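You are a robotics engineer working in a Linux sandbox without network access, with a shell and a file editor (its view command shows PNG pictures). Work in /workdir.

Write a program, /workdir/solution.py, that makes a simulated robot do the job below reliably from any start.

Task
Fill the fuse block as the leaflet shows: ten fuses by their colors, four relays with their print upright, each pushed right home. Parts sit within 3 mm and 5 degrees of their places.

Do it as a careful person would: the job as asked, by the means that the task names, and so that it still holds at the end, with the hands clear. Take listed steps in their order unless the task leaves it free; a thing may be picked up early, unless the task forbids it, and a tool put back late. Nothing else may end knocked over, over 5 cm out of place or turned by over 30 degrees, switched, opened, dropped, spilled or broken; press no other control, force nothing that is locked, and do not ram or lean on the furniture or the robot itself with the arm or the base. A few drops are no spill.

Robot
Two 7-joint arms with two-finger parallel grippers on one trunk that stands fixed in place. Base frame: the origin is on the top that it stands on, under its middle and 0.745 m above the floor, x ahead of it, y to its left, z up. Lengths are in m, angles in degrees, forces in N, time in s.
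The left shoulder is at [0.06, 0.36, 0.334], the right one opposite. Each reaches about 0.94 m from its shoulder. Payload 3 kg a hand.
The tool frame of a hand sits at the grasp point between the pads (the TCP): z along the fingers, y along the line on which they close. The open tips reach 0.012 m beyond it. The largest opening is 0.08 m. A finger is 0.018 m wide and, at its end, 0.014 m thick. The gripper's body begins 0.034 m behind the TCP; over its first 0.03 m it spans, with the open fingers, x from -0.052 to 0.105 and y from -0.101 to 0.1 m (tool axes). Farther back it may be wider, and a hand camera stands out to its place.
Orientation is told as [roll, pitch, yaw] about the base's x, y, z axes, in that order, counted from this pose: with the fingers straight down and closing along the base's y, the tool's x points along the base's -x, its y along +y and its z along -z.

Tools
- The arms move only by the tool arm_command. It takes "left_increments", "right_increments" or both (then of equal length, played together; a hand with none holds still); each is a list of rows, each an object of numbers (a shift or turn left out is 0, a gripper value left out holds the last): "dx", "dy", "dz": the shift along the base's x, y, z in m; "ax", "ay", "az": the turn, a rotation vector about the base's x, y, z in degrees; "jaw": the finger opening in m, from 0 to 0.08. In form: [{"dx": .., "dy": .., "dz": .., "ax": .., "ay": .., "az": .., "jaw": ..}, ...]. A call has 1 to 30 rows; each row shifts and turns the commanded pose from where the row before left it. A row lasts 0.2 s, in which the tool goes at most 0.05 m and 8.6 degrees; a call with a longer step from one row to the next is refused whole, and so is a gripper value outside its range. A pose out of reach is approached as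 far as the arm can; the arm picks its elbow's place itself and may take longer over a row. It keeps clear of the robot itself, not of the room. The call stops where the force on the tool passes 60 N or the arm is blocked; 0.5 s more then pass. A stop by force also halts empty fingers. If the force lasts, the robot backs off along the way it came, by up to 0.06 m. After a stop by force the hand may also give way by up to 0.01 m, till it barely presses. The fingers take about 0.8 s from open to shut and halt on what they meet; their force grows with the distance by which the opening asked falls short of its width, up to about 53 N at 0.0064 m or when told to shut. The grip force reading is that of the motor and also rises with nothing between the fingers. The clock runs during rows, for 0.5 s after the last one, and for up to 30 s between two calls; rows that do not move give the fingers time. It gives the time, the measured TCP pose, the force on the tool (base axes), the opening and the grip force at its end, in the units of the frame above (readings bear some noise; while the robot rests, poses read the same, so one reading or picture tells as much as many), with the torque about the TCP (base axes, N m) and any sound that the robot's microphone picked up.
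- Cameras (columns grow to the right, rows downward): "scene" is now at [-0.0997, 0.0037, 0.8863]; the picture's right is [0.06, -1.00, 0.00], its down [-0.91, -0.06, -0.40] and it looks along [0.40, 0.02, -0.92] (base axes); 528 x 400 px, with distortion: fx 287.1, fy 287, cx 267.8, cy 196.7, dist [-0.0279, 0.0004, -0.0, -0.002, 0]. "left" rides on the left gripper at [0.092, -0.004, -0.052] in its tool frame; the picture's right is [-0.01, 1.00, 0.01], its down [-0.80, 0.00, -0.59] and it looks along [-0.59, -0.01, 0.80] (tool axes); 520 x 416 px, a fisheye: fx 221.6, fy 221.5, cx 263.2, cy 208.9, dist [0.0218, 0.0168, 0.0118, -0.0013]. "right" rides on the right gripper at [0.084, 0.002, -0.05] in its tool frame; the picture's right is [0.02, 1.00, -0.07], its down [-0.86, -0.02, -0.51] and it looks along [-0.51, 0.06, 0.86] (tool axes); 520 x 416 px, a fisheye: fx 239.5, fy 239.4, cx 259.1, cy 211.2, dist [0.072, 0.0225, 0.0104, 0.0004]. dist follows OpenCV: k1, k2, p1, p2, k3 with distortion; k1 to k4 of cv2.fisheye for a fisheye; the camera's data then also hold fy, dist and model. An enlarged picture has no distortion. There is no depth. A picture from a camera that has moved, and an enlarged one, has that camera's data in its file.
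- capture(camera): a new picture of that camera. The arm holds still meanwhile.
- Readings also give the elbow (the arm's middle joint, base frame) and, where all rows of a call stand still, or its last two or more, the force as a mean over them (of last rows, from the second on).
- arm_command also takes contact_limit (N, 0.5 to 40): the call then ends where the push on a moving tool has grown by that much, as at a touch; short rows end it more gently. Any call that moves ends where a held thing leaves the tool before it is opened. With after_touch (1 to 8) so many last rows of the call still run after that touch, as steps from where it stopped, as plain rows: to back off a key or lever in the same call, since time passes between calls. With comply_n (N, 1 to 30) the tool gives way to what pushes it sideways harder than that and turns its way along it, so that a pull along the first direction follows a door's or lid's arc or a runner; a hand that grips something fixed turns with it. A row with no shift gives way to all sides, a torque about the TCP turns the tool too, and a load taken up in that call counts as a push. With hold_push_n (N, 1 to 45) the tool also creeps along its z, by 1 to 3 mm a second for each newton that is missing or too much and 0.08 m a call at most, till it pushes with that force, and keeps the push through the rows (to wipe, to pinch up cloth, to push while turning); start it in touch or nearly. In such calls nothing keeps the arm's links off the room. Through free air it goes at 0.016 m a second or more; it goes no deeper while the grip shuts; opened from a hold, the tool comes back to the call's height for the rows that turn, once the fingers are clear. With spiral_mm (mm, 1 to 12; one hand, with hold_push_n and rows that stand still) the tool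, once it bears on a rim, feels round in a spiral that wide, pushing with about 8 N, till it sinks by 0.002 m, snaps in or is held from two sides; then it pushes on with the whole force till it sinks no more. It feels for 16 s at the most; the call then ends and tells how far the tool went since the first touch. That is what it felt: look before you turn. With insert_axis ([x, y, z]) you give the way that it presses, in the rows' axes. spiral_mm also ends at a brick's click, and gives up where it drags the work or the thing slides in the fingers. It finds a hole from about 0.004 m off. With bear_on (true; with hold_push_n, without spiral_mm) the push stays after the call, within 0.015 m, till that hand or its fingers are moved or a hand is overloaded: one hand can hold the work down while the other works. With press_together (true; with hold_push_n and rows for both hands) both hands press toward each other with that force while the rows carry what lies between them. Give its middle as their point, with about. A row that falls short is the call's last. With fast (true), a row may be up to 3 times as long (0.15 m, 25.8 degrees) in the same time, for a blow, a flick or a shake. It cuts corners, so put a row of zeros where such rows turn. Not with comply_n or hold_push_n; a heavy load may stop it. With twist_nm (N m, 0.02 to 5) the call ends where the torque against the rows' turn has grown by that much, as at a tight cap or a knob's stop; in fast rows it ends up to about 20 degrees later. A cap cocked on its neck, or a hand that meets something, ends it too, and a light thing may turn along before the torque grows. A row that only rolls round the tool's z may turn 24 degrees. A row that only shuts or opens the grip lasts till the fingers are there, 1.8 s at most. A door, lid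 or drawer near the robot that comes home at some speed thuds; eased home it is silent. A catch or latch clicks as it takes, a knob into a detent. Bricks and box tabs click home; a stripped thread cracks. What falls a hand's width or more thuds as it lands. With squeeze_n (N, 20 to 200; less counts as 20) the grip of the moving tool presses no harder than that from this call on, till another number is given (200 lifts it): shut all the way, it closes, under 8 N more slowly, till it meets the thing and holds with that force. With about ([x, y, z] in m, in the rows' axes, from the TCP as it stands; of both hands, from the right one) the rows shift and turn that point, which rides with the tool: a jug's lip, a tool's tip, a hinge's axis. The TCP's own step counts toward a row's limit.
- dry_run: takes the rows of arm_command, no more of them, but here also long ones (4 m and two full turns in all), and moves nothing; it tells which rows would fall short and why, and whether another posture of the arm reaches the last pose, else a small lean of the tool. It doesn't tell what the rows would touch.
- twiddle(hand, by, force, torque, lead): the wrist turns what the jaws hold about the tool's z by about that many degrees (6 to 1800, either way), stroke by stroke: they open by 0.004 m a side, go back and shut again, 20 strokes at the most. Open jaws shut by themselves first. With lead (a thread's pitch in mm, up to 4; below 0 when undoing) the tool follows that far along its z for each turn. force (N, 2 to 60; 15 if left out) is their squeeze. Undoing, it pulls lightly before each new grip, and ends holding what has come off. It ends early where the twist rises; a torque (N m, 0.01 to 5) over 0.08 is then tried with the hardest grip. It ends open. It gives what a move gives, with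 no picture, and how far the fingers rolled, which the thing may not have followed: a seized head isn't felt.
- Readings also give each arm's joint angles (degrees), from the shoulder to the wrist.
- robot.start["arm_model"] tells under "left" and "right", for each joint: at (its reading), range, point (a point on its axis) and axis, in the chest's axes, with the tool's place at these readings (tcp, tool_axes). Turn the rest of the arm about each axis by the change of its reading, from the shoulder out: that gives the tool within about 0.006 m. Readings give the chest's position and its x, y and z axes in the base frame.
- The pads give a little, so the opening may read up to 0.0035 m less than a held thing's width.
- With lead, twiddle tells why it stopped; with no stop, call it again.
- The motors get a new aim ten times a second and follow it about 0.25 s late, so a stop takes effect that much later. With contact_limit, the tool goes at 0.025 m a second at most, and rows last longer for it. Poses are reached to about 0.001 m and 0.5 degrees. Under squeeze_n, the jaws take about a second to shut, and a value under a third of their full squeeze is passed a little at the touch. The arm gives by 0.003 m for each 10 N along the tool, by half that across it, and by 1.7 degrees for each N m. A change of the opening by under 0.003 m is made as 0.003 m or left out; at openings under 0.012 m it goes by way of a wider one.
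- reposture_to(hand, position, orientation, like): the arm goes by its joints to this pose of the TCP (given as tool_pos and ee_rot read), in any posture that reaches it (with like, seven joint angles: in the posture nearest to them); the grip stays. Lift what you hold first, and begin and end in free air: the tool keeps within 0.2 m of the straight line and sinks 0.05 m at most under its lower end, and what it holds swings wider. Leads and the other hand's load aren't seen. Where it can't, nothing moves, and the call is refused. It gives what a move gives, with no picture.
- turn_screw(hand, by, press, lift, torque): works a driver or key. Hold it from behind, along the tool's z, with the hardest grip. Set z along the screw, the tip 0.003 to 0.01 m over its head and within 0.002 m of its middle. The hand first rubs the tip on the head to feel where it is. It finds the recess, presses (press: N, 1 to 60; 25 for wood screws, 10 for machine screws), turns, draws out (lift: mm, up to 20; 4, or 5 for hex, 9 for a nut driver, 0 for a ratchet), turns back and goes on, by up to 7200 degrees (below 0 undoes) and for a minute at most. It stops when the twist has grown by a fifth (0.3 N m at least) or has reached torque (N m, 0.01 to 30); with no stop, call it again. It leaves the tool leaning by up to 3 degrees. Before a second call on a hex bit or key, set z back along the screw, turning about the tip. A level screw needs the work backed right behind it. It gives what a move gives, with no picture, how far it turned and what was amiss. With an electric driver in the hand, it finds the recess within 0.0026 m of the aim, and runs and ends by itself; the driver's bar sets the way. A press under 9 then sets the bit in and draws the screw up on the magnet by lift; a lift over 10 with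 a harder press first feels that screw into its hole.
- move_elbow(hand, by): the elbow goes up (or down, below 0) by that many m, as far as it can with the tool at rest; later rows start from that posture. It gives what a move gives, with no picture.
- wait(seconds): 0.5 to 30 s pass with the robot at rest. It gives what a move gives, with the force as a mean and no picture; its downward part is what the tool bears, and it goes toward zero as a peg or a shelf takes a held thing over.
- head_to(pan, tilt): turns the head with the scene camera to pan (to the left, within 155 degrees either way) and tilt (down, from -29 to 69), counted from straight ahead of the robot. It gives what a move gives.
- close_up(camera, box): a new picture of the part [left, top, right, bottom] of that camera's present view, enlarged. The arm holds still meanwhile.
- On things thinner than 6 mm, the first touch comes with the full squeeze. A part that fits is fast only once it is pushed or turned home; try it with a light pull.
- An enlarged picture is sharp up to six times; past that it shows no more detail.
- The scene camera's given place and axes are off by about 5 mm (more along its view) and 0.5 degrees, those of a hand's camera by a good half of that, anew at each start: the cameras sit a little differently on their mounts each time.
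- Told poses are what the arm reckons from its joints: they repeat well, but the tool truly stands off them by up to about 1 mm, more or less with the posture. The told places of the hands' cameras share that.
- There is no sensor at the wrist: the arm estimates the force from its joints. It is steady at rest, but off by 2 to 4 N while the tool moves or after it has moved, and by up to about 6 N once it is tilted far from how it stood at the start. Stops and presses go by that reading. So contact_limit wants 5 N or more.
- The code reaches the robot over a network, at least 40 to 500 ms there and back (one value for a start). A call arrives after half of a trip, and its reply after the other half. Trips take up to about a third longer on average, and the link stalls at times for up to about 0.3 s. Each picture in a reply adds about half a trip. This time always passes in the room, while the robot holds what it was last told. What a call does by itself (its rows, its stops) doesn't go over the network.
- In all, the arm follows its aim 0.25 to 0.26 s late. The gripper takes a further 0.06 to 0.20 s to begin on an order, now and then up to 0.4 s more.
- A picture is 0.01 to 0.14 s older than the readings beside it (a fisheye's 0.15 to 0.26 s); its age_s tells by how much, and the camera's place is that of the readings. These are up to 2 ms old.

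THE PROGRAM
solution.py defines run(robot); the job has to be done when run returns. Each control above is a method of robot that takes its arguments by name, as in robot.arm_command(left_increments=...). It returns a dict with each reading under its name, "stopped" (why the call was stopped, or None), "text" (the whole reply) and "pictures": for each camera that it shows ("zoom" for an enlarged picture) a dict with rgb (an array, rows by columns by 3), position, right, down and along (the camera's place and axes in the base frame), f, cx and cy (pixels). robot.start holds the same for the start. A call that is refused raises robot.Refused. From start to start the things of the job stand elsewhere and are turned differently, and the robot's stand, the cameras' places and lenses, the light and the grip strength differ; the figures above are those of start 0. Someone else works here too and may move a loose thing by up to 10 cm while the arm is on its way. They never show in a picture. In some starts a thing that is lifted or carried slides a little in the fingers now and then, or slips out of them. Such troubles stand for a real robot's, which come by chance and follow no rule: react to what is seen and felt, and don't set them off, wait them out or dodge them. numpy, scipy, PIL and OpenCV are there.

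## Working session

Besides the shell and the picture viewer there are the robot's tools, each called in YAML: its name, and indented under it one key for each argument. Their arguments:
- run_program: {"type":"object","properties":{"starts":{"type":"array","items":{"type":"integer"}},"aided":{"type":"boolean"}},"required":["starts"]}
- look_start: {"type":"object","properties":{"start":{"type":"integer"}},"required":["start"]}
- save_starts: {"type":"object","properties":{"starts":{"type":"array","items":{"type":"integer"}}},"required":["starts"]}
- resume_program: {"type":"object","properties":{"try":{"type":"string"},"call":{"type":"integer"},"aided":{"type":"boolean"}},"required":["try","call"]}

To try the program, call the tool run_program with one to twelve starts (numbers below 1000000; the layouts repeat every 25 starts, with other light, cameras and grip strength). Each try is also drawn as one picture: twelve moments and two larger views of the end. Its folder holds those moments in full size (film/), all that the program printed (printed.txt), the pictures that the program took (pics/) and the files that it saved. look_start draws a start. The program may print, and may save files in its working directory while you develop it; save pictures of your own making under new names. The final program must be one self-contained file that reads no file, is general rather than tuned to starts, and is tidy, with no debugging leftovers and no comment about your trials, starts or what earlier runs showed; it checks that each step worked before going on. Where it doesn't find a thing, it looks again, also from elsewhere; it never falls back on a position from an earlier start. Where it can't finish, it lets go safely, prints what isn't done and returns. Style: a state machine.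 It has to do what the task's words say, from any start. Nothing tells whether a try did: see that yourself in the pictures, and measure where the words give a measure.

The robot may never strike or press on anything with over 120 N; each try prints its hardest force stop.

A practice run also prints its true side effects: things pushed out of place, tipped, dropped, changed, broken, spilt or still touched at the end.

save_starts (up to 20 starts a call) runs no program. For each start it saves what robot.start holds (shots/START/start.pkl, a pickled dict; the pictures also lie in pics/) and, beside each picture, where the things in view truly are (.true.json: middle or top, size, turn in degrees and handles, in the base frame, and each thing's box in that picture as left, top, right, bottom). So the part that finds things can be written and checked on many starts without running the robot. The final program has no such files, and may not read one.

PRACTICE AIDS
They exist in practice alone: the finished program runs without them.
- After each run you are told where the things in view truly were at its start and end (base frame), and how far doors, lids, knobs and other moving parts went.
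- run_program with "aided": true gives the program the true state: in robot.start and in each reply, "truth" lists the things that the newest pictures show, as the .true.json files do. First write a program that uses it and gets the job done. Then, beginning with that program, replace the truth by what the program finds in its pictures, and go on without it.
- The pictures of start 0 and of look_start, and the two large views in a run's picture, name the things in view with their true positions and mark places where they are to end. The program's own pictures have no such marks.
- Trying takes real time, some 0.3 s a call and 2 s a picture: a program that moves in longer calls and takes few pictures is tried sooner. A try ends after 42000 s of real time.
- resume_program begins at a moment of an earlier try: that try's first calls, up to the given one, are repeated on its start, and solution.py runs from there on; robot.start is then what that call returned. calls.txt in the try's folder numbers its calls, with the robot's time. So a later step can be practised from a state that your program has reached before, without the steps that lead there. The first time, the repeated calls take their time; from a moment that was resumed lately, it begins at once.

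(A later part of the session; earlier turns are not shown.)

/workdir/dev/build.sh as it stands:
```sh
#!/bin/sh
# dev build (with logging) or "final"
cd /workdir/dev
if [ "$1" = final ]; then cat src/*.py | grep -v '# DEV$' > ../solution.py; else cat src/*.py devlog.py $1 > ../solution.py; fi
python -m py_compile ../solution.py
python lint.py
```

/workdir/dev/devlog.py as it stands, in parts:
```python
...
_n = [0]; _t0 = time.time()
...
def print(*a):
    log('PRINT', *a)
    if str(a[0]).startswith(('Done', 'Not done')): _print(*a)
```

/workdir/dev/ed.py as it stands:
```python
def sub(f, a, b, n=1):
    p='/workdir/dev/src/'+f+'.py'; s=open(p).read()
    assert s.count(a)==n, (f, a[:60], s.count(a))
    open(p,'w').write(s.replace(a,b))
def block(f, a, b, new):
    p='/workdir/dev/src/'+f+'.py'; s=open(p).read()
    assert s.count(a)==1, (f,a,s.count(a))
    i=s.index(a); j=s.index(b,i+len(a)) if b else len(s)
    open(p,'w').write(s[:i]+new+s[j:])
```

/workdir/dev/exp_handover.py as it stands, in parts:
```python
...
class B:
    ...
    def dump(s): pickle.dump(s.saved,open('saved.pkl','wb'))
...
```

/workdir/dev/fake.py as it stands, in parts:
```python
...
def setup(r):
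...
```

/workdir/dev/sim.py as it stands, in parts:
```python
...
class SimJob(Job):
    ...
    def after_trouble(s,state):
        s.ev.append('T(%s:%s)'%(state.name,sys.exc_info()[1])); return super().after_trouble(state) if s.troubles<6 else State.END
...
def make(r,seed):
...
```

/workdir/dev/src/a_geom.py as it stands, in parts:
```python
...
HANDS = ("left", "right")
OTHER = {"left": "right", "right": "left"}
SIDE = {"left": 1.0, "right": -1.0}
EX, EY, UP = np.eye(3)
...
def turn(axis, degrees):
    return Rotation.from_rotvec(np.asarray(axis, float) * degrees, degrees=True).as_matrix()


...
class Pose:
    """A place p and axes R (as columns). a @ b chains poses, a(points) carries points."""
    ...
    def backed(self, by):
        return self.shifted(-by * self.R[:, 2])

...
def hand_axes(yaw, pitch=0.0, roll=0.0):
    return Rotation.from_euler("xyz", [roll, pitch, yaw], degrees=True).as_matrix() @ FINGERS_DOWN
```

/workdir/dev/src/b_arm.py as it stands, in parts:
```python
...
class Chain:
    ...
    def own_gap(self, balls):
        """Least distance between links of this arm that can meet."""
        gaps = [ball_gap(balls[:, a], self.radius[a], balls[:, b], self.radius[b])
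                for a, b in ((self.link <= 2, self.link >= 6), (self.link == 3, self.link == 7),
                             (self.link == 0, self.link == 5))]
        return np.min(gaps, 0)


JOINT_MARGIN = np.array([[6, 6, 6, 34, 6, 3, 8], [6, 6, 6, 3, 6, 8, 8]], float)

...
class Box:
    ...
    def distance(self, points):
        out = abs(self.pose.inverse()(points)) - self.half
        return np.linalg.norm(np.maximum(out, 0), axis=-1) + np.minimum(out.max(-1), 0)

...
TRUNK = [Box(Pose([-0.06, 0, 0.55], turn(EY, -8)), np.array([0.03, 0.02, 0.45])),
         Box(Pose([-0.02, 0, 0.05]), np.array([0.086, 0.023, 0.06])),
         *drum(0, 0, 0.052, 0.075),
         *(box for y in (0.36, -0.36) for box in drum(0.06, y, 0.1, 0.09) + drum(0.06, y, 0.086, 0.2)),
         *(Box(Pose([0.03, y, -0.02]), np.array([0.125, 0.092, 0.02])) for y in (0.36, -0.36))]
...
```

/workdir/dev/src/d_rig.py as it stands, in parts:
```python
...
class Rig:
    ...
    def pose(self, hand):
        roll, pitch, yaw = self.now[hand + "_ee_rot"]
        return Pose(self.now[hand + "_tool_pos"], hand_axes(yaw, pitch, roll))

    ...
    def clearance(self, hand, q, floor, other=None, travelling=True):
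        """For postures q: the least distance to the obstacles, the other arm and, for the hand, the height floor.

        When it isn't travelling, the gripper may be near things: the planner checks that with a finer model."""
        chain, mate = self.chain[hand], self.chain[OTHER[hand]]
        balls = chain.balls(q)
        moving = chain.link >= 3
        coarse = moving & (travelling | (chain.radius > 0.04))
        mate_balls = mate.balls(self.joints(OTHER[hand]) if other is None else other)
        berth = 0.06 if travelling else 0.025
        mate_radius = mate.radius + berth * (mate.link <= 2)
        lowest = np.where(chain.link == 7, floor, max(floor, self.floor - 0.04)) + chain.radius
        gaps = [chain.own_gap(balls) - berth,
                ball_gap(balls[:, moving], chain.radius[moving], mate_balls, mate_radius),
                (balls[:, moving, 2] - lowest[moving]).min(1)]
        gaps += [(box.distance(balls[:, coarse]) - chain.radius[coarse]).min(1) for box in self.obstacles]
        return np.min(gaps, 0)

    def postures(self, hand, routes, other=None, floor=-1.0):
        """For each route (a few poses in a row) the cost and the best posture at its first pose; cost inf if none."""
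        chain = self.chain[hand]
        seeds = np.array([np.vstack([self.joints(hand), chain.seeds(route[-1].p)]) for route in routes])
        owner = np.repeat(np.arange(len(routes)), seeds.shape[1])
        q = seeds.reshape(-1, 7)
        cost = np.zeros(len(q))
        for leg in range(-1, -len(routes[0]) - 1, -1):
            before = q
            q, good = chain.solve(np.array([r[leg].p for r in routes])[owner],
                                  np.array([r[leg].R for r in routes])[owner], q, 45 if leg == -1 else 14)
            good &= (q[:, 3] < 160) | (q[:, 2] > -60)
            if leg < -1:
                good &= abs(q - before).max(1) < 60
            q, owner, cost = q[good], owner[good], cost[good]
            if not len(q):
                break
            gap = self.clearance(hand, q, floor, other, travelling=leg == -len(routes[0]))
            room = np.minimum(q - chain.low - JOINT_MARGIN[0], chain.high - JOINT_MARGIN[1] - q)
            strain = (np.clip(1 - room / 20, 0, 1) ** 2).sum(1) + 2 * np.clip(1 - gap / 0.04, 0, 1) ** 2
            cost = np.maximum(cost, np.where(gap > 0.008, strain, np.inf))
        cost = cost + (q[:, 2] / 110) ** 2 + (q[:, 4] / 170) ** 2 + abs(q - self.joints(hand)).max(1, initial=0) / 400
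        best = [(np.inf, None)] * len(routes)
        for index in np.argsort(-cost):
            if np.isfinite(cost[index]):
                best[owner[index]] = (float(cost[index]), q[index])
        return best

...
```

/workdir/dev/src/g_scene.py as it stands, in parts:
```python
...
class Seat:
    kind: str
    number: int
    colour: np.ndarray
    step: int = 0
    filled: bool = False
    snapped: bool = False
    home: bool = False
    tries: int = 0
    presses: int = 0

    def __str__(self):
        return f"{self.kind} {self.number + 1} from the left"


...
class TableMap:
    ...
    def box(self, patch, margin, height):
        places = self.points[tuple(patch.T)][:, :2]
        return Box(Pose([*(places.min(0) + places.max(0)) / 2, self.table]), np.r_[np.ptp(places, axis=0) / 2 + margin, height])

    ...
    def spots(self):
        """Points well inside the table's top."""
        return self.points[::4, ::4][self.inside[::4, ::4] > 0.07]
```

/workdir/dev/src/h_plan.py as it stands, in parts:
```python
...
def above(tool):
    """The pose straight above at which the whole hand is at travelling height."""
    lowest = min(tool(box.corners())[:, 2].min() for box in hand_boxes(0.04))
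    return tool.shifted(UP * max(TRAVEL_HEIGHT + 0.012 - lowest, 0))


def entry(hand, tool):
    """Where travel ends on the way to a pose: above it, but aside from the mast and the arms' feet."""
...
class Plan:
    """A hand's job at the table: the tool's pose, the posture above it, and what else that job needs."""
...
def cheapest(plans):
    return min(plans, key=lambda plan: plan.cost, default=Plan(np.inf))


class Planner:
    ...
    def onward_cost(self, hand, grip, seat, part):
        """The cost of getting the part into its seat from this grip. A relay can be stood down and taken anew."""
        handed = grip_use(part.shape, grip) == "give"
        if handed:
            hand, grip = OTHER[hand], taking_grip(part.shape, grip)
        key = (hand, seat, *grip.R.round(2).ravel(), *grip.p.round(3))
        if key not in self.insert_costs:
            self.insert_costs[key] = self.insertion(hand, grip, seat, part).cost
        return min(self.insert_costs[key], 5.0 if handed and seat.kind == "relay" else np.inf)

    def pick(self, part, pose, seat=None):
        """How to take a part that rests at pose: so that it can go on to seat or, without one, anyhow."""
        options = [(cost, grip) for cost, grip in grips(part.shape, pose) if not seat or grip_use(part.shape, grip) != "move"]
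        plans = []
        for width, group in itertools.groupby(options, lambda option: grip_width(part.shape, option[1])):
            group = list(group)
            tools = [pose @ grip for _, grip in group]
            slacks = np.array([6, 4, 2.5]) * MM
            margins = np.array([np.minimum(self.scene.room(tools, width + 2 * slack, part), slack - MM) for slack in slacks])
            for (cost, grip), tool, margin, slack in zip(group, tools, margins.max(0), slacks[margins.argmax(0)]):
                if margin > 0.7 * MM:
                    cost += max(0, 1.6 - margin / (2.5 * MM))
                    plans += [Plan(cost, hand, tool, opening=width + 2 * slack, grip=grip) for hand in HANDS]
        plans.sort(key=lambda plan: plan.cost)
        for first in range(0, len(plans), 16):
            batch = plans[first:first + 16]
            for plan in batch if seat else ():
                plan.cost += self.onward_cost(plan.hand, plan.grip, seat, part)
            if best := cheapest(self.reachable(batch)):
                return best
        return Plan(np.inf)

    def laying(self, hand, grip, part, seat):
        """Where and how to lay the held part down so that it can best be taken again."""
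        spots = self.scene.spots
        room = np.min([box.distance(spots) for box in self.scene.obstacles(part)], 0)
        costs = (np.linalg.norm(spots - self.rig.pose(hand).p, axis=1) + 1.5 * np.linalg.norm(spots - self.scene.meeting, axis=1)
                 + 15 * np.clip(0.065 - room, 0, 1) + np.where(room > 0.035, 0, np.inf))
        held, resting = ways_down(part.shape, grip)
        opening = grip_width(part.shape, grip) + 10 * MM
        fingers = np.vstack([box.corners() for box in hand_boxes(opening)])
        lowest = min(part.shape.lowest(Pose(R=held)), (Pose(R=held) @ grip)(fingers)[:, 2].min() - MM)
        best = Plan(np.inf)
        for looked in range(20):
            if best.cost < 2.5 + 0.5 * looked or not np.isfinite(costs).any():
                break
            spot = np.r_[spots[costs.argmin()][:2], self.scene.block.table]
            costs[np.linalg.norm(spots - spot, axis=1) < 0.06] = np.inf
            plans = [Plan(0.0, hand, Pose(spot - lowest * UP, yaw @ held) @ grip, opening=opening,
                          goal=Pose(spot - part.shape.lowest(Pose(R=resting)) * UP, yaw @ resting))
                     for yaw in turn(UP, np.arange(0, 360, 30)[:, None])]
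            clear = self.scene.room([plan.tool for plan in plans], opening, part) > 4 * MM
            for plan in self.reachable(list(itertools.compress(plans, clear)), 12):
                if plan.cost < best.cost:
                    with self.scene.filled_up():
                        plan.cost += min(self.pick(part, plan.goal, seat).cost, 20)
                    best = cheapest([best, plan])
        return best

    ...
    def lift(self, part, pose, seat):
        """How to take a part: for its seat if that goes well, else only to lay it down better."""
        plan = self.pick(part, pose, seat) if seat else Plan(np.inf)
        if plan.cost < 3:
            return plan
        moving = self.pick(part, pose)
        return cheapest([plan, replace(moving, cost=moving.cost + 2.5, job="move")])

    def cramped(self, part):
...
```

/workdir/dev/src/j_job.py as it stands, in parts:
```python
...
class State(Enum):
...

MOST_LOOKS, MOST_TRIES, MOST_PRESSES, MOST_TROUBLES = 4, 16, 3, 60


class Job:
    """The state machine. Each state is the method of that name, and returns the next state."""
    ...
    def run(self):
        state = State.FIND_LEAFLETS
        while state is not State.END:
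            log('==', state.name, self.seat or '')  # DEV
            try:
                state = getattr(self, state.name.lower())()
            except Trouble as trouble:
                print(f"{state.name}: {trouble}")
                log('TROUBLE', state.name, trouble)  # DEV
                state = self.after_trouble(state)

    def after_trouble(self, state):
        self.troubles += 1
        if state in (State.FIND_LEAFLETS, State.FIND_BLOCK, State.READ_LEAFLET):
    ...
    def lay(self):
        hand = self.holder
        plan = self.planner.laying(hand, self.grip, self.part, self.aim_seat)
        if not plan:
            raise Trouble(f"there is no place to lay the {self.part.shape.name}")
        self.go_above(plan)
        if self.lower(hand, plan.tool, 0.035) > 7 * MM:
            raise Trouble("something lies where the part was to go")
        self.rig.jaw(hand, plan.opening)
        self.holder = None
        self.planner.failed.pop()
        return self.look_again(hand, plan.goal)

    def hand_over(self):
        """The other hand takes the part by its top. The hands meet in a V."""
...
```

run_program:
  starts: [2]
  aided: true

```text
start 2: the program ran to its end; ended at 114 s after 49 calls; force stops 0; side effects: none; picture: runs/022_start2/film.png
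truly, at the start (base frame, m): maxi fuse middle [0.287, -0.148, -0.004], turned 98.0 degrees; maxi fuse middle [0.116, -0.196, -0.004], turned 150.0 degrees; maxi fuse middle [0.185, -0.287, -0.004], turned 69.0 degrees; maxi fuse middle [0.226, -0.227, -0.004], turned 12.0 degrees; maxi fuse middle [0.183, -0.416, -0.004], turned -26.0 degrees; maxi fuse middle [0.343, -0.203, -0.004], turned 28.0 degrees; maxi fuse middle [0.365, -0.326, 0.013], turned -179.0 degrees; maxi fuse middle [0.364, -0.279, 0.013], turned 1.0 degrees; maxi fuse middle [0.364, -0.303, 0.013], turned 1.0 degrees; maxi fuse middle [0.365, -0.35, 0.013], turned -179.0 degrees; cube relay middle [0.204, -0.62, 0.005], turned 18.0 degrees; cube relay middle [0.125, -0.672, 0.005], turned -45.0 degrees; cube relay middle [0.198, -0.565, 0.005], turned -86.0 degrees; cube relay middle [0.366, -0.788, 0.016], turned -176.0 degrees; leaflet middle [0.64, 0.117, 0.127], turned -91.0 degrees; outlet nut middle [0.48, 0.017, -0.003], turned -58.0 degrees
truly, at the end (base frame, m): maxi fuse middle [0.287, -0.148, -0.004], turned 98.0 degrees; maxi fuse middle [0.116, -0.196, -0.004], turned 150.0 degrees; maxi fuse middle [0.185, -0.287, -0.004], turned 69.0 degrees; maxi fuse middle [0.226, -0.227, -0.004], turned 12.0 degrees; maxi fuse middle [0.183, -0.416, -0.004], turned -26.0 degrees; maxi fuse middle [0.343, -0.203, -0.004], turned 28.0 degrees; maxi fuse middle [0.365, -0.326, 0.013], turned -179.0 degrees; maxi fuse middle [0.364, -0.279, 0.013], turned 1.0 degrees; maxi fuse middle [0.364, -0.303, 0.013], turned 1.0 degrees; maxi fuse middle [0.365, -0.35, 0.013], turned -179.0 degrees; cube relay middle [0.198, -0.565, 0.005], turned -86.0 degrees; fuse holder middle [0.333, -0.303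, 0.0], turned -89.0 degrees; leaflet middle [0.559, -0.463, 0.127], turned -92.0 degrees; outlet nut middle [0.455, -0.101, -0.003], turned -43.0 degrees; new thermostat middle [0.297, -0.019, 0.024], turned -87.0 degrees; rusty thermostat middle [0.378, -0.015, 0.024], turned -87.0 degrees
```

```bash
cd /workdir/runs; sed -n '12,200p' 022_start2/log.txt | cut -c1-230
```

```text
 [  59.   14.  -69.  150. -150.  -28.   53.]] [0.18010126 0.07660515]
   #11 21.4 repos r [0.3603, -0.25, 0.1699] [-0.1, -0.4, 45.0] 0.08 [0.0, -0.7, 0.3] [31, -22, -13, 170, -9, 32, -18] dq 1 
   #12 23.9 repos r [0.4402, -0.2496, 0.1489] [-19.8, -11.1, 66.9] 0.08 [-0.9, 0.1, 0.2] [40, -3, -37, 160, -79, 1, 16] dq 5 
   #13 26.4 repos r [0.3299, -0.3705, 0.1201] [-0.1, -0.1, 90.1] 0.08 [-0.2, 0.5, -1.3] [59, 14, -71, 150, -148, -28, 51] dq 2 
   #14 28.0 arm_c r [0.2877, -0.3702, 0.1195] [0.0, 0.2, 90.1] 0.0 [-1.1, -1.3, -0.4] [78, 10, -89, 157, -155, -24, 57]  
   #15 29.2 arm_c r [0.2877, -0.3698, 0.0899] [0.1, 0.3, 90.2] 0.0 [-0.8, -0.4, 0.6] [54, 13, -67, 158, -143, -19, 42]  
   #16 31.7 arm_c r [0.2876, -0.3703, 0.0545] [0.0, 0.2, 90.1] 0.0 [-0.4, -0.5, 0.7] [28, 15, -46, 161, -126, -13, 20]  
   #17 38.3 arm_c r [0.2877, -0.3703, 0.0546] [0.0, 0.2, 90.1] 0.0 [-0.5, -0.7, 0.6] [28, 15, -46, 161, -126, -13, 20]  
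   #18 40.0 arm_c r [0.288, -0.3702, 0.1199] [-0.1, 0.0, 90.0] 0.0 [-0.6, -0.7, 0.4] [79, 12, -91, 158, -150, -25, 50]  
   #19 41.0 arm_c r [0.32, -0.3697, 0.1194] [0.0, 0.1, 90.1] 0.0 [-0.3, -1.4, 0.1] [65, 16, -78, 152, -144, -28, 46]  
== TRY 0.26 145 90 [False False] [[ -78.   32.   90.  157.  122.  -30. -201.]
 [ -58.   10.   62.  151.  158.  -26.  111.]] [0.07563436 0.07633492]
== TRY 0.25 -145 -90 [ True  True] [[  69.   14.  -81.  154. -148.  -27. -131.]
 [  69.   14.  -81.  154. -148.  -27. -131.]] [0.05606272 0.05607267]
   #20 43.5 repos r [0.4725, -0.245, 0.1873] [-22.4, -18.8, 67.7] 0.0 [-1.3, -0.2, -1.0] [44, -5, -44, 156, -82, -3, 19] dq 3 
   #21 46.0 repos r [0.3603, -0.2499, 0.1699] [-0.1, -0.2, 45.1] 0.0 [-0.9, -0.6, -0.4] [31, -22, -14, 170, -10, 32, -17] dq 1 
   #22 48.5 repos r [0.4238, -0.2551, 0.1367] [-9.9, 17.7, 154.0] 0.0 [-0.3, 0.6, 0.4] [44, -4, -42, 162, -77, 2, -75] dq 6 
   #23 51.0 repos r [0.31, -0.3699, 0.1203] [0.1, 0.0, -89.8] 0.0 [-0.1, 0.0, 0.1] [67, 13, -79, 154, -150, -26, -128] dq 2 
   #24 52.0 arm_c r [0.2879, -0.3698, 0.1201] [0.2, 0.0, -90.0] 0.0 [-1.6, -0.6, 1.1] [79, 11, -91, 157, -151, -24, -127]  
   #25 53.0 arm_c r [0.2874, -0.3702, 0.0898] [0.0, -0.1, -90.0] 0.0 [-1.1, -1.3, 0.6] [55, 13, -69, 159, -141, -20, -140]  
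   #26 55.5 arm_c r [0.288, -0.3698, 0.0546] [0.1, 0.0, -89.9] 0.0 [-0.7, -0.7, -0.4] [28, 15, -46, 161, -124, -13, -162]  
   #27 62.1 arm_c r [0.288, -0.3698, 0.0548] [0.1, 0.0, -90.0] 0.0 [-0.6, -0.6, -0.5] [28, 15, -46, 161, -124, -13, -162]  
   #28 64.0 arm_c r [0.2879, -0.3702, 0.1198] [0.1, 0.0, -90.0] 0.0 [0.3, -0.6, 0.2] [79, 12, -91, 158, -149, -25, -130]  
   #29 65.1 arm_c r [0.32, -0.3698, 0.1198] [0.0, -0.1, -90.0] 0.0 [-0.7, -0.5, -1.0] [66, 16, -78, 152, -144, -28, -133]  
== TRY 0.26 145 -90 [ True  True] [[-71.  14.  77. 152. 151. -28. -57.]
 [-71.  14.  77. 152. 151. -28. -57.]] [0.06245914 0.06245914]
   #30 67.5 repos r [0.4303, -0.2574, 0.1368] [-10.0, 18.0, 153.4] 0.0 [-0.8, -0.4, -0.2] [47, -3, -45, 161, -78, 1, -74] dq 2 
   #31 70.0 repos r [0.3601, -0.2502, 0.1702] [0.1, -0.2, 44.8] 0.0 [-0.3, -0.6, -0.4] [31, -22, -14, 169, -10, 32, -18] dq 1 
   #32 72.7 repos r [0.4619, -0.36, 0.1545] [11.8, -18.9, -21.8] 0.0 [-1.1, -0.4, 0.0] [-15, -4, 27, 161, 68, 1, -36] dq 4 
   #33 75.5 repos r [0.3201, -0.37, 0.1255] [0.1, 0.1, -89.9] 0.0 [-0.7, -0.2, -0.5] [-72, 14, 79, 152, 149, -28, -56] dq 2 
   #34 76.5 arm_c r [0.2878, -0.37, 0.1242] [0.2, 0.1, -90.0] 0.0 [0.8, -1.9, 0.3] [-88, 12, 96, 158, 150, -26, -55]  
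   #35 77.6 arm_c r [0.2881, -0.3701, 0.095] [0.1, 0.1, -89.9] 0.0 [-0.1, -0.9, -0.6] [-65, 13, 74, 159, 141, -21, -45]  
   #36 80.0 arm_c r [0.288, -0.3697, 0.0597] [0.1, 0.1, -89.9] 0.0 [-0.1, -0.6, -0.2] [-39, 15, 52, 161, 125, -14, -24]  
   #37 86.7 arm_c r [0.2881, -0.3697, 0.0599] [0.1, 0.1, -89.9] 0.0 [0.0, -0.5, -0.1] [-39, 15, 52, 161, 125, -14, -24]  
   #38 88.4 arm_c r [0.2888, -0.3703, 0.1251] [0.1, 0.0, -89.9] 0.0 [-1.7, -0.5, -0.7] [-88, 13, 96, 158, 149, -26, -54]  
   #39 89.4 arm_c r [0.3197, -0.37, 0.125] [0.0, 0.1, -89.9] 0.0 [-0.5, -0.2, 0.3] [-74, 16, 82, 152, 144, -29, -50]  
== TRY 0.24 -145 90 [False  True] [[ -52.   18.   54.  138. -158.  -30. -201.]
 [  77.   14.  -89.  156. -149.  -27.   50.]] [0.13924193 0.04276463]
   #40 91.9 repos r [0.4431, -0.3439, 0.1359] [12.0, -16.6, -21.8] 0.0 [-1.5, -0.6, -1.2] [-36, -3, 52, 161, 78, 2, -42] dq 2 
   #41 94.3 repos r [0.3594, -0.25, 0.1699] [-0.2, 0.2, 45.2] 0.0 [-0.2, -0.7, -0.6] [5, -23, 18, 169, 12, 33, -33] dq 0 
   #42 97.1 repos r [0.4279, -0.2407, 0.1422] [-17.4, -10.0, 66.7] 0.0 [0.0, -0.7, 0.0] [36, -4, -30, 162, -68, 2, 8] dq 5 
   #43 99.8 repos r [0.2993, -0.3697, 0.1248] [0.2, -0.1, 89.9] 0.0 [-1.0, 0.5, 0.1] [76, 14, -89, 156, -146, -27, 47] dq 3 
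   #44 100.6 arm_c r [0.2881, -0.3695, 0.125] [0.1, -0.1, 90.0] 0.0 [0.0, -0.1, -1.1] [82, 13, -95, 158, -148, -27, 48]  
   #45 101.7 arm_c r [0.2879, -0.3706, 0.0951] [0.2, 0.0, 89.9] 0.0 [-1.4, -2.1, 0.3] [60, 14, -75, 159, -140, -22, 38]  
   #46 104.3 arm_c r [0.2879, -0.3699, 0.0599] [0.2, 0.0, 89.9] 0.0 [-0.8, -0.9, 0.1] [36, 15, -54, 161, -124, -15, 18]  
   #47 110.9 arm_c r [0.288, -0.3699, 0.06] [0.2, -0.1, 89.9] 0.0 [-0.8, -0.8, 0.2] [36, 15, -54, 161, -124, -15, 18]  
   #48 112.6 arm_c r [0.2881, -0.37, 0.125] [0.2, -0.1, 89.9] 0.0 [-0.9, -0.6, -0.3] [82, 14, -96, 158, -147, -27, 46]  
   #49 113.7 arm_c r [0.32, -0.3697, 0.1249] [0.3, 0.0, 89.9] 0.0 [-1.7, -1.8, -0.7] [69, 17, -82, 153, -142, -30, 44]  
```

```bash
cd /workdir/dev
python - <<'E'
from ed import *
sub('d_rig','''        berth = 0.06 if travelling else 0.025
        mate_radius = mate.radius + berth * (mate.link <= 2)
''','''        mate_radius = mate.radius + (0.06 if travelling else 0.025) * (mate.link <= 2)
''')
sub('d_rig','chain.own_gap(balls) - berth,','chain.own_gap(balls) - (0.03 if travelling else 0.015),')
sub('d_rig','''            good &= (q[:, 3] < 160) | (q[:, 2] > -60)
            if leg < -1:
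                good &= abs(q - before).max(1) < 60
''','''            travelling = leg == -len(routes[0])
            if travelling:
                good &= (q[:, 3] < 160) | (q[:, 2] > -60)
            if leg < -1:
                good &= abs(q - before).max(1) < 75
''')
sub('d_rig','other, travelling=leg == -len(routes[0]))','other, travelling)')
sub('d_rig','45 if leg == -1 else 14','45 if leg == -1 else 20')
sub('b_arm','[[6, 6, 6, 34, 6, 3, 8], [6, 6, 6, 3, 6, 8, 8]]','[[6, 6, 6, 34, 6, 2.5, 8], [6, 6, 6, 2.5, 6, 8, 8]]')
E
cat > t32.py <<'E'
from fake import *
_,rig,sc,pl=setup('012_start2'); c=rig.chain['right']; rig.obstacles=list(TRUNK)
for rad in np.arange(0.21,0.345,0.01):
    tools=[Pose(np.array([0.06,-0.36,0.053])+rad*turn(UP,az)@EX,hand_axes(yaw)) for az in (-30,0,30) for yaw in (0,90,180,270)]
    f=rig.postures('right',[[entry('right',t),above(t),t,t] for t in tools],rig.parked['left'])
    print('%.2f'%rad,*['%4.1f'%x[0] for x in f],f[5][1] if f[5][1] is None else f[5][1].round())
E
python t32.py
```

```text
0.21  3.8  3.5  inf  inf  inf  inf  3.4  4.0  3.4  3.5  inf  inf None
0.22  3.0  2.9  3.0  3.0  3.0  3.6  3.0  3.6  2.9  3.0  3.0  3.0 [  69.   14.  -78.  152. -149.  -28.   54.]
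0.23  2.8  2.8  2.8  2.8  2.8  3.2  2.8  3.2  2.8  2.9  2.8  2.8 [  69.   14.  -78.  152. -149.  -28.   54.]
0.24  2.8  2.8  2.8  2.8  2.8  2.9  2.8  2.9  2.8  2.9  2.8  2.8 [  69.   14.  -78.  152. -149.  -28.   54.]
0.25  2.8  2.8  2.8  2.8  2.8  2.9  2.8  2.8  2.8  2.9  2.8  2.8 [  69.   14.  -78.  152. -149.  -28.   54.]
0.26  2.8  2.8  2.8  2.8  2.8  2.9  2.8  2.9  2.8  2.9  2.8  2.8 [  69.   14.  -78.  152. -150.  -28.   54.]
0.27  2.8  2.8  2.8  2.8  2.8  2.8  2.8  2.8  2.8  2.9  2.8  2.8 [  63.   14.  -72.  150. -151.  -29.   56.]
0.28  2.5  2.5  2.9  2.6  2.8  2.7  2.7  2.9  2.8  2.7  2.7  2.8 [-120.   68.   94.  170.  -82.   69.  -40.]
0.29  2.0  2.0  2.5  2.1  2.4  2.3  2.3  3.0  2.0  2.0  2.3  2.2 [-119.   51.   98.  169.  -74.   53.  -43.]
0.30  1.7  1.7  2.3  1.8  1.7  1.7  2.2  1.8  1.7  1.7  2.0  1.9 [ -59.  -38.   77.  169.   64.   41. -132.]
0.31  1.5  1.5  2.1  1.6  1.4  1.5  1.6  1.6  1.5  1.5  1.5  1.7 [ -49.  -22.   62.  170.   44.   28. -120.]
0.32  1.1  1.0  1.8  1.3  1.1  1.1  1.1  1.4  1.2  1.2  1.2  1.6 [-14. -12.  16. 170.   9.  21. -96.]
0.33  0.9  0.9  1.7  1.1  1.0  1.0  1.0  1.2  1.0  1.0  1.0  1.5 [ -7. -10.   9. 169.   4.  21. -93.]
0.34  0.8  0.7  1.6  1.0  0.8  0.8  0.8  1.1  0.9  0.9  0.9  1.4 [-14.  -9.  15. 167.   6.  22. -94.]
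```

```bash
cd /workdir/dev; python - <<'E'
from ed import *
sub('h_plan','''        return min(self.insert_costs[key], 5.0 if handed and seat.kind == "relay" else np.inf)
''','''        return min(0.6 * self.insert_costs[key], 6.0 if handed and seat.kind == "relay" else np.inf)
''')
sub('h_plan','''        plans.sort(key=lambda plan: plan.cost)
        for first in range(0, len(plans), 16):
            batch = plans[first:first + 16]
            for plan in batch if seat else ():
                plan.cost += self.onward_cost(plan.hand, plan.grip, seat, part)
''','''        plans.sort(key=lambda plan: plan.cost)
        # Only so much of the onward cost counts as could be saved if the part lay better.
        plain = sorted(options, key=lambda option: option[0])[:8] if seat else []
        least = min(filter(np.isfinite, (self.onward_cost(hand, grip, seat, part) for hand in HANDS for _, grip in plain)), default=0)
        for first in range(0, len(plans), 16):
            batch = plans[first:first + 16]
            for plan in batch if seat else ():
                plan.cost += max(0, self.onward_cost(plan.hand, plan.grip, seat, part) - least)
''')
sub('h_plan','''        moving = self.pick(part, pose)
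        return cheapest([plan, replace(moving, cost=moving.cost + 2.5, job="move")])
''','''        moving, detour = self.pick(part, pose), 2.5 + (4 * seat.layings if seat else 0)
        return plan if plan.cost < moving.cost + detour else replace(moving, cost=moving.cost + 2.5, job="move")
''')
sub('g_scene','''    presses: int = 0
''','''    layings: int = 0
    presses: int = 0
''')
sub('j_job','''        self.planner.failed.pop()
''','''        self.planner.failed.pop()
        if self.aim_seat:
            self.aim_seat.layings += 1
''')
sub('h_plan','''        costs = (np.linalg.norm(spots - self.rig.pose(hand).p, axis=1) + 1.5 * np.linalg.norm(spots - self.scene.meeting, axis=1)
                 + 15 * np.clip(0.065 - room, 0, 1) + np.where(room > 0.035, 0, np.inf))
''','''        to_sheets = np.min([sheet.box.distance(spots) for sheet in self.scene.sheets], 0)
        costs = (np.linalg.norm(spots - self.rig.pose(hand).p, axis=1) + 1.5 * np.linalg.norm(spots - self.scene.meeting, axis=1)
                 + 15 * np.clip(0.065 - room, 0, 1) + 8 * np.clip(0.13 - to_sheets, 0, 1) + np.where(room > 0.035, 0, np.inf))
''')
sub('h_plan','''            if best.cost < 2.5 + 0.5 * looked or not np.isfinite(costs).any():
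                break
            spot = np.r_[spots[costs.argmin()][:2], self.scene.block.table]
''','''            if best.cost < 3 + 0.5 * looked or not np.isfinite(costs).any():
                break
            cost, spot = costs.min(), np.r_[spots[costs.argmin()][:2], self.scene.block.table]
''')
sub('h_plan','plans = [Plan(0.0, hand, Pose(spot - lowest','plans = [Plan(cost, hand, Pose(spot - lowest')
sub('j_job','''MOST_LOOKS, MOST_TRIES, MOST_PRESSES, MOST_TROUBLES = 4, 16, 3, 60
''','''MOST_LOOKS, MOST_TRIES, MOST_PRESSES, MOST_TROUBLES, MOST_SECONDS = 4, 16, 3, 60, 9000
''')
sub('j_job','''                state = self.after_trouble(state)
''','''                state = self.after_trouble(state)
            if state in (State.SURVEY, State.CHOOSE) and self.rig.now["time_s"] > MOST_SECONDS:
                state = State.FINISH
''')
E
cat >> devlog.py <<'E'
MOST_SECONDS = 3300
def _plain(o):
    if isinstance(o, (list, tuple)): return [_plain(x) for x in o]
    if isinstance(o, Shape): return ('Shape', o.name)
    if isinstance(o, (Pose, Box, Block, Sheet, Seat, Part, Scene)): return (type(o).__name__, {k: _plain(v) for k, v in vars(o).items() if k != 'shapes'})
    return o
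_choose = Job.choose
def _saving(self):
    pickle.dump(dict(scene=_plain(self.scene), now={a: b for a, b in self.rig.now.items() if a not in ('pictures', 'truth')}, white={h: m.white for h, m in self.rig.mount.items()},
                     obstacles=_plain(self.rig.obstacles)), open('s%04d.pkl' % _n[0], 'wb'))
    if not getattr(self, '_saved', 0):
        self._saved = 1; pickle.dump(dict(self.rig.robot.start), open('start.pkl', 'wb'))
    return _choose(self)
Job.choose = _saving
E
./build.sh | grep -v "undefined top"; export OMP_NUM_THREADS=1 OPENBLAS_NUM_THREADS=1; (timeout 570 python sim.py 0 > o1 2>&1 &) ; timeout 570 python sim.py 1 > o2 2>&1; cat o1 o2
```

```text
0 12/12 cpu89 sim896 carry 6m x0.14..0.46 y-0.25..0.29 z0.22 PSSSSPSSSSWSSSSh. h. LSSSSh. . h. LSSSSh. . h. LSSSSh. . LSSSSh. h. 
2 0/14 cpu23 sim227 carry 1m x0.20..0.51 y-0.14..0.38 z0.19 WLT(HAND_OVER:the left arm can't reach its place)T(HAND_OVER:the left arm can't reach its place)LT(HAND_OVER:the left arm can't reach its place)T(HAND_OVER:the left arm can't reach its place)LT(HAND_OVER:the left arm can't reach its place)T(HAND_OVER:the left arm can't reach its place)LT(HAND_OVER:the left arm can't reach its place)
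5 14/14 cpu24 sim828 carry 6m x0.17..0.51 y-0.23..0.37 z0.24 Lh. . h. Lh. . . h. h. Lh. Lh. h. . h. h. 
7 14/14 cpu20 sim760 carry 6m x0.19..0.46 y-0.28..0.36 z0.19 h. h. h. L. Lh. h. Lh. h. . Lh. . . . . 
9 14/14 cpu75 sim923 carry 7m x0.14..0.51 y-0.23..0.34 z0.20 PPLh. h. Lh. h. . Lh. . h. . Lh. . h. Lh. h. 
11 14/14 cpu40 sim919 carry 7m x0.18..0.54 y-0.29..0.31 z0.20 WLh. h. Lh. Lh. . . . h. Lh. Lh. h. . h. Lh. 
12 14/14 cpu119 sim843 carry 6m x0.19..0.45 y-0.29..0.32 z0.21 PPh. h. T(PICK:the right hand can't get down there)Ph. h. Lh. Ph. . h. h. h. h. . . . 
1 14/14 cpu56 sim878 carry 9m x0.19..0.51 y-0.29..0.36 z0.20 Lh. Lh. Lh. Lh. . h. Ph. . . h. h. Lh. . . 
3 14/14 cpu57 sim952 carry 8m x0.15..0.49 y-0.27..0.27 z0.20 LLPLh. h. h. h. h. h. Lh. h. h. Lh. . . Lh. . 
6 14/14 cpu58 sim979 carry 6m x0.12..0.40 y-0.23..0.30 z0.19 LLh. h. Lh. . Lh. Lh. . Lh. Wh. . h. . h. . 
8 14/14 cpu17 sim739 carry 6m x0.17..0.51 y-0.24..0.37 z0.19 h. h. Lh. . . Lh. h. h. h. Lh. h. . . . 
10 14/14 cpu113 sim960 carry 7m x0.19..0.51 y-0.28..0.30 z0.22 PPh. h. . Lh. . . Lh. . h. Lh. Ph. Lh. Lh. h. 
29 14/14 cpu31 sim955 carry 7m x0.15..0.45 y-0.26..0.36 z0.28 Lh. h. h. . Lh. h. Lh. h. . Lh. Lh. Lh. . . 
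13 14/14 cpu25 sim820 carry 7m x0.14..0.51 y-0.25..0.33 z0.25 Lh. h. h. Lh. . Lh. h. . h. h. h. . Lh. . 
15 14/14 cpu23 sim960 carry 8m x0.17..0.51 y-0.29..0.30 z0.20 h. h. h. Lh. . . Lh. h. Lh. . Lh. Lh. Lh. Lh. 
17 14/14 cpu26 sim805 carry 7m x0.19..0.50 y-0.29..0.32 z0.23 h. . h. h. Lh. . h. h. Lh. h. . . Lh. h. 
19 14/14 cpu59 sim871 carry 7m x0.15..0.49 y-0.32..0.36 z0.22 PLLh. h. Lh. h. . Lh. . h. h. . Lh. . h. . 
21 14/14 cpu27 sim815 carry 6m x0.18..0.48 y-0.21..0.36 z0.21 . . Lh. h. Lh. Lh. . h. . h. Lh. . . Lh. 
```

```bash
cd /workdir/dev; tail -n +8 o1; ps aux | grep sim.py | head -3; cat > t33.py <<'E'
from sim import *
job,k=make('012_start2',0); rig,sc=job.rig,job.scene; print(sc.meeting, sc.block.pose.p)
for y in (-0.13,-0.18,-0.23,-0.28):
  for x in (0.3,0.35):
    for z in (0.14,0.17,0.2):
      o=[]
      for hand in HANDS:
        m=Pose([x,y,z],hand_axes(-90*SIDE[hand],-45))
        o.append('%.1f'%rig.postures(hand,[[m.backed(0.09),m]],rig.parked[OTHER[hand]])[0][0])
        o.append('%.1f'%rig.postures(hand,[[m]],rig.parked[OTHER[hand]])[0][0])
      print(x,y,z,*o)
E
timeout 300 python t33.py
```

```text
14 14/14 cpu106 sim868 carry 6m x0.14..0.49 y-0.25..0.34 z0.21 Ph. h. h. h. . PLh. . Lh. . h. h. h. . Lh. 
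16 14/14 cpu69 sim893 carry 7m x0.14..0.51 y-0.32..0.32 z0.19 PLh. h. Lh. h. h. . Ph. h. Lh. h. . . Lh. . 
agent     6892  0.0  0.0   4320  2636 ?        S    19:35   0:00 grep sim.py
[ 0.35 -0.13  0.17] [ 0.2946 -0.4964  0.0304]
0.3 -0.13 0.14 1.6 1.0 3.6 1.5
0.3 -0.13 0.17 0.6 0.9 4.7 1.5
0.3 -0.13 0.2 0.5 0.7 inf 1.8
0.35 -0.13 0.14 1.5 0.9 1.2 0.9
0.35 -0.13 0.17 0.5 0.7 1.2 0.9
0.35 -0.13 0.2 0.5 0.6 1.0 1.0
0.3 -0.18 0.14 0.9 0.8 inf 1.5
0.3 -0.18 0.17 0.6 0.6 inf 2.0
0.3 -0.18 0.2 0.5 0.5 inf 2.8
0.35 -0.18 0.14 0.8 0.7 1.2 1.0
0.35 -0.18 0.17 0.5 0.4 1.1 1.1
0.35 -0.18 0.2 0.5 0.5 1.0 1.2
0.3 -0.23 0.14 0.7 0.6 inf 2.0
0.3 -0.23 0.17 0.6 0.4 inf 3.7
0.3 -0.23 0.2 0.5 0.4 inf inf
0.35 -0.23 0.14 0.6 0.4 1.1 1.1
0.35 -0.23 0.17 0.5 0.4 1.1 1.2
0.35 -0.23 0.2 0.5 0.4 1.1 1.2
0.3 -0.28 0.14 0.5 0.4 inf 3.4
0.3 -0.28 0.17 0.5 0.5 inf inf
0.3 -0.28 0.2 0.6 1.3 inf inf
0.35 -0.28 0.14 0.4 0.3 1.0 1.1
0.35 -0.28 0.17 0.5 0.3 1.1 1.2
0.35 -0.28 0.2 0.4 0.4 1.0 1.1
```

```bash
cd /workdir && ls dev dev/src && wc -l dev/src/*
```

```text
dev:
ba.py
base.py
build.sh
cache_012_start0.pkl
cache_012_start1.pkl
cache_012_start10.pkl
cache_012_start11.pkl
cache_012_start2.pkl
cache_012_start3.pkl
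cache_012_start5.pkl
cache_012_start6.pkl
cache_012_start7.pkl
cache_012_start8.pkl
cache_012_start9.pkl
cache_013_start12.pkl
cache_013_start13.pkl
cache_013_start14.pkl
cache_013_start15.pkl
cache_013_start16.pkl
cache_013_start17.pkl
cache_013_start18.pkl
cache_013_start19.pkl
cache_013_start20.pkl
cache_013_start21.pkl
cache_013_start22.pkl
cache_013_start29.pkl
col.pkl
devlog.py
ed.py
exp_handover.py
fake.py
g.py
ins.py
ins2.py
ins3.py
ins4.py
lib.py
lint.py
m0.png
m1.png
m2.png
mont.py
o1
o2
recal.py
recal2.py
refus.py
res0.pkl
res1.pkl
sim.py
slips.py
solution_019.py
src
src_014
t.png
t0.png
t1.png
t1.py
t10.py
t11.py
t12.py
t13.py
t14.py
t15.py
t16.py
t17.py
t18.py
t19.py
t2.png
t2.py
t20.py
t21.py
t22.py
t23.py
t24.py
t25.py
t26.py
t27.py
t28.py
t29.py
t3.py
t30.py
t31.py
t32.py
t33.py
t4.py
t5.py
t6.py
t7.py
t8.py
t9.py
tile.py
top.py
tops.pkl
tr.py
v.py
x_probe.py
x_roll.py
x_survey.py

dev/src:
a_geom.py
b_arm.py
c_cam.py
d_rig.py
e_block.py
f_parts.py
g_scene.py
h_plan.py
i_eyes.py
j_job.py
    74 dev/src/a_geom.py
   168 dev/src/b_arm.py
    60 dev/src/c_cam.py
   231 dev/src/d_rig.py
   201 dev/src/e_block.py
   215 dev/src/f_parts.py
   146 dev/src/g_scene.py
   386 dev/src/h_plan.py
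   159 dev/src/i_eyes.py
   378 dev/src/j_job.py
  2018 total
```

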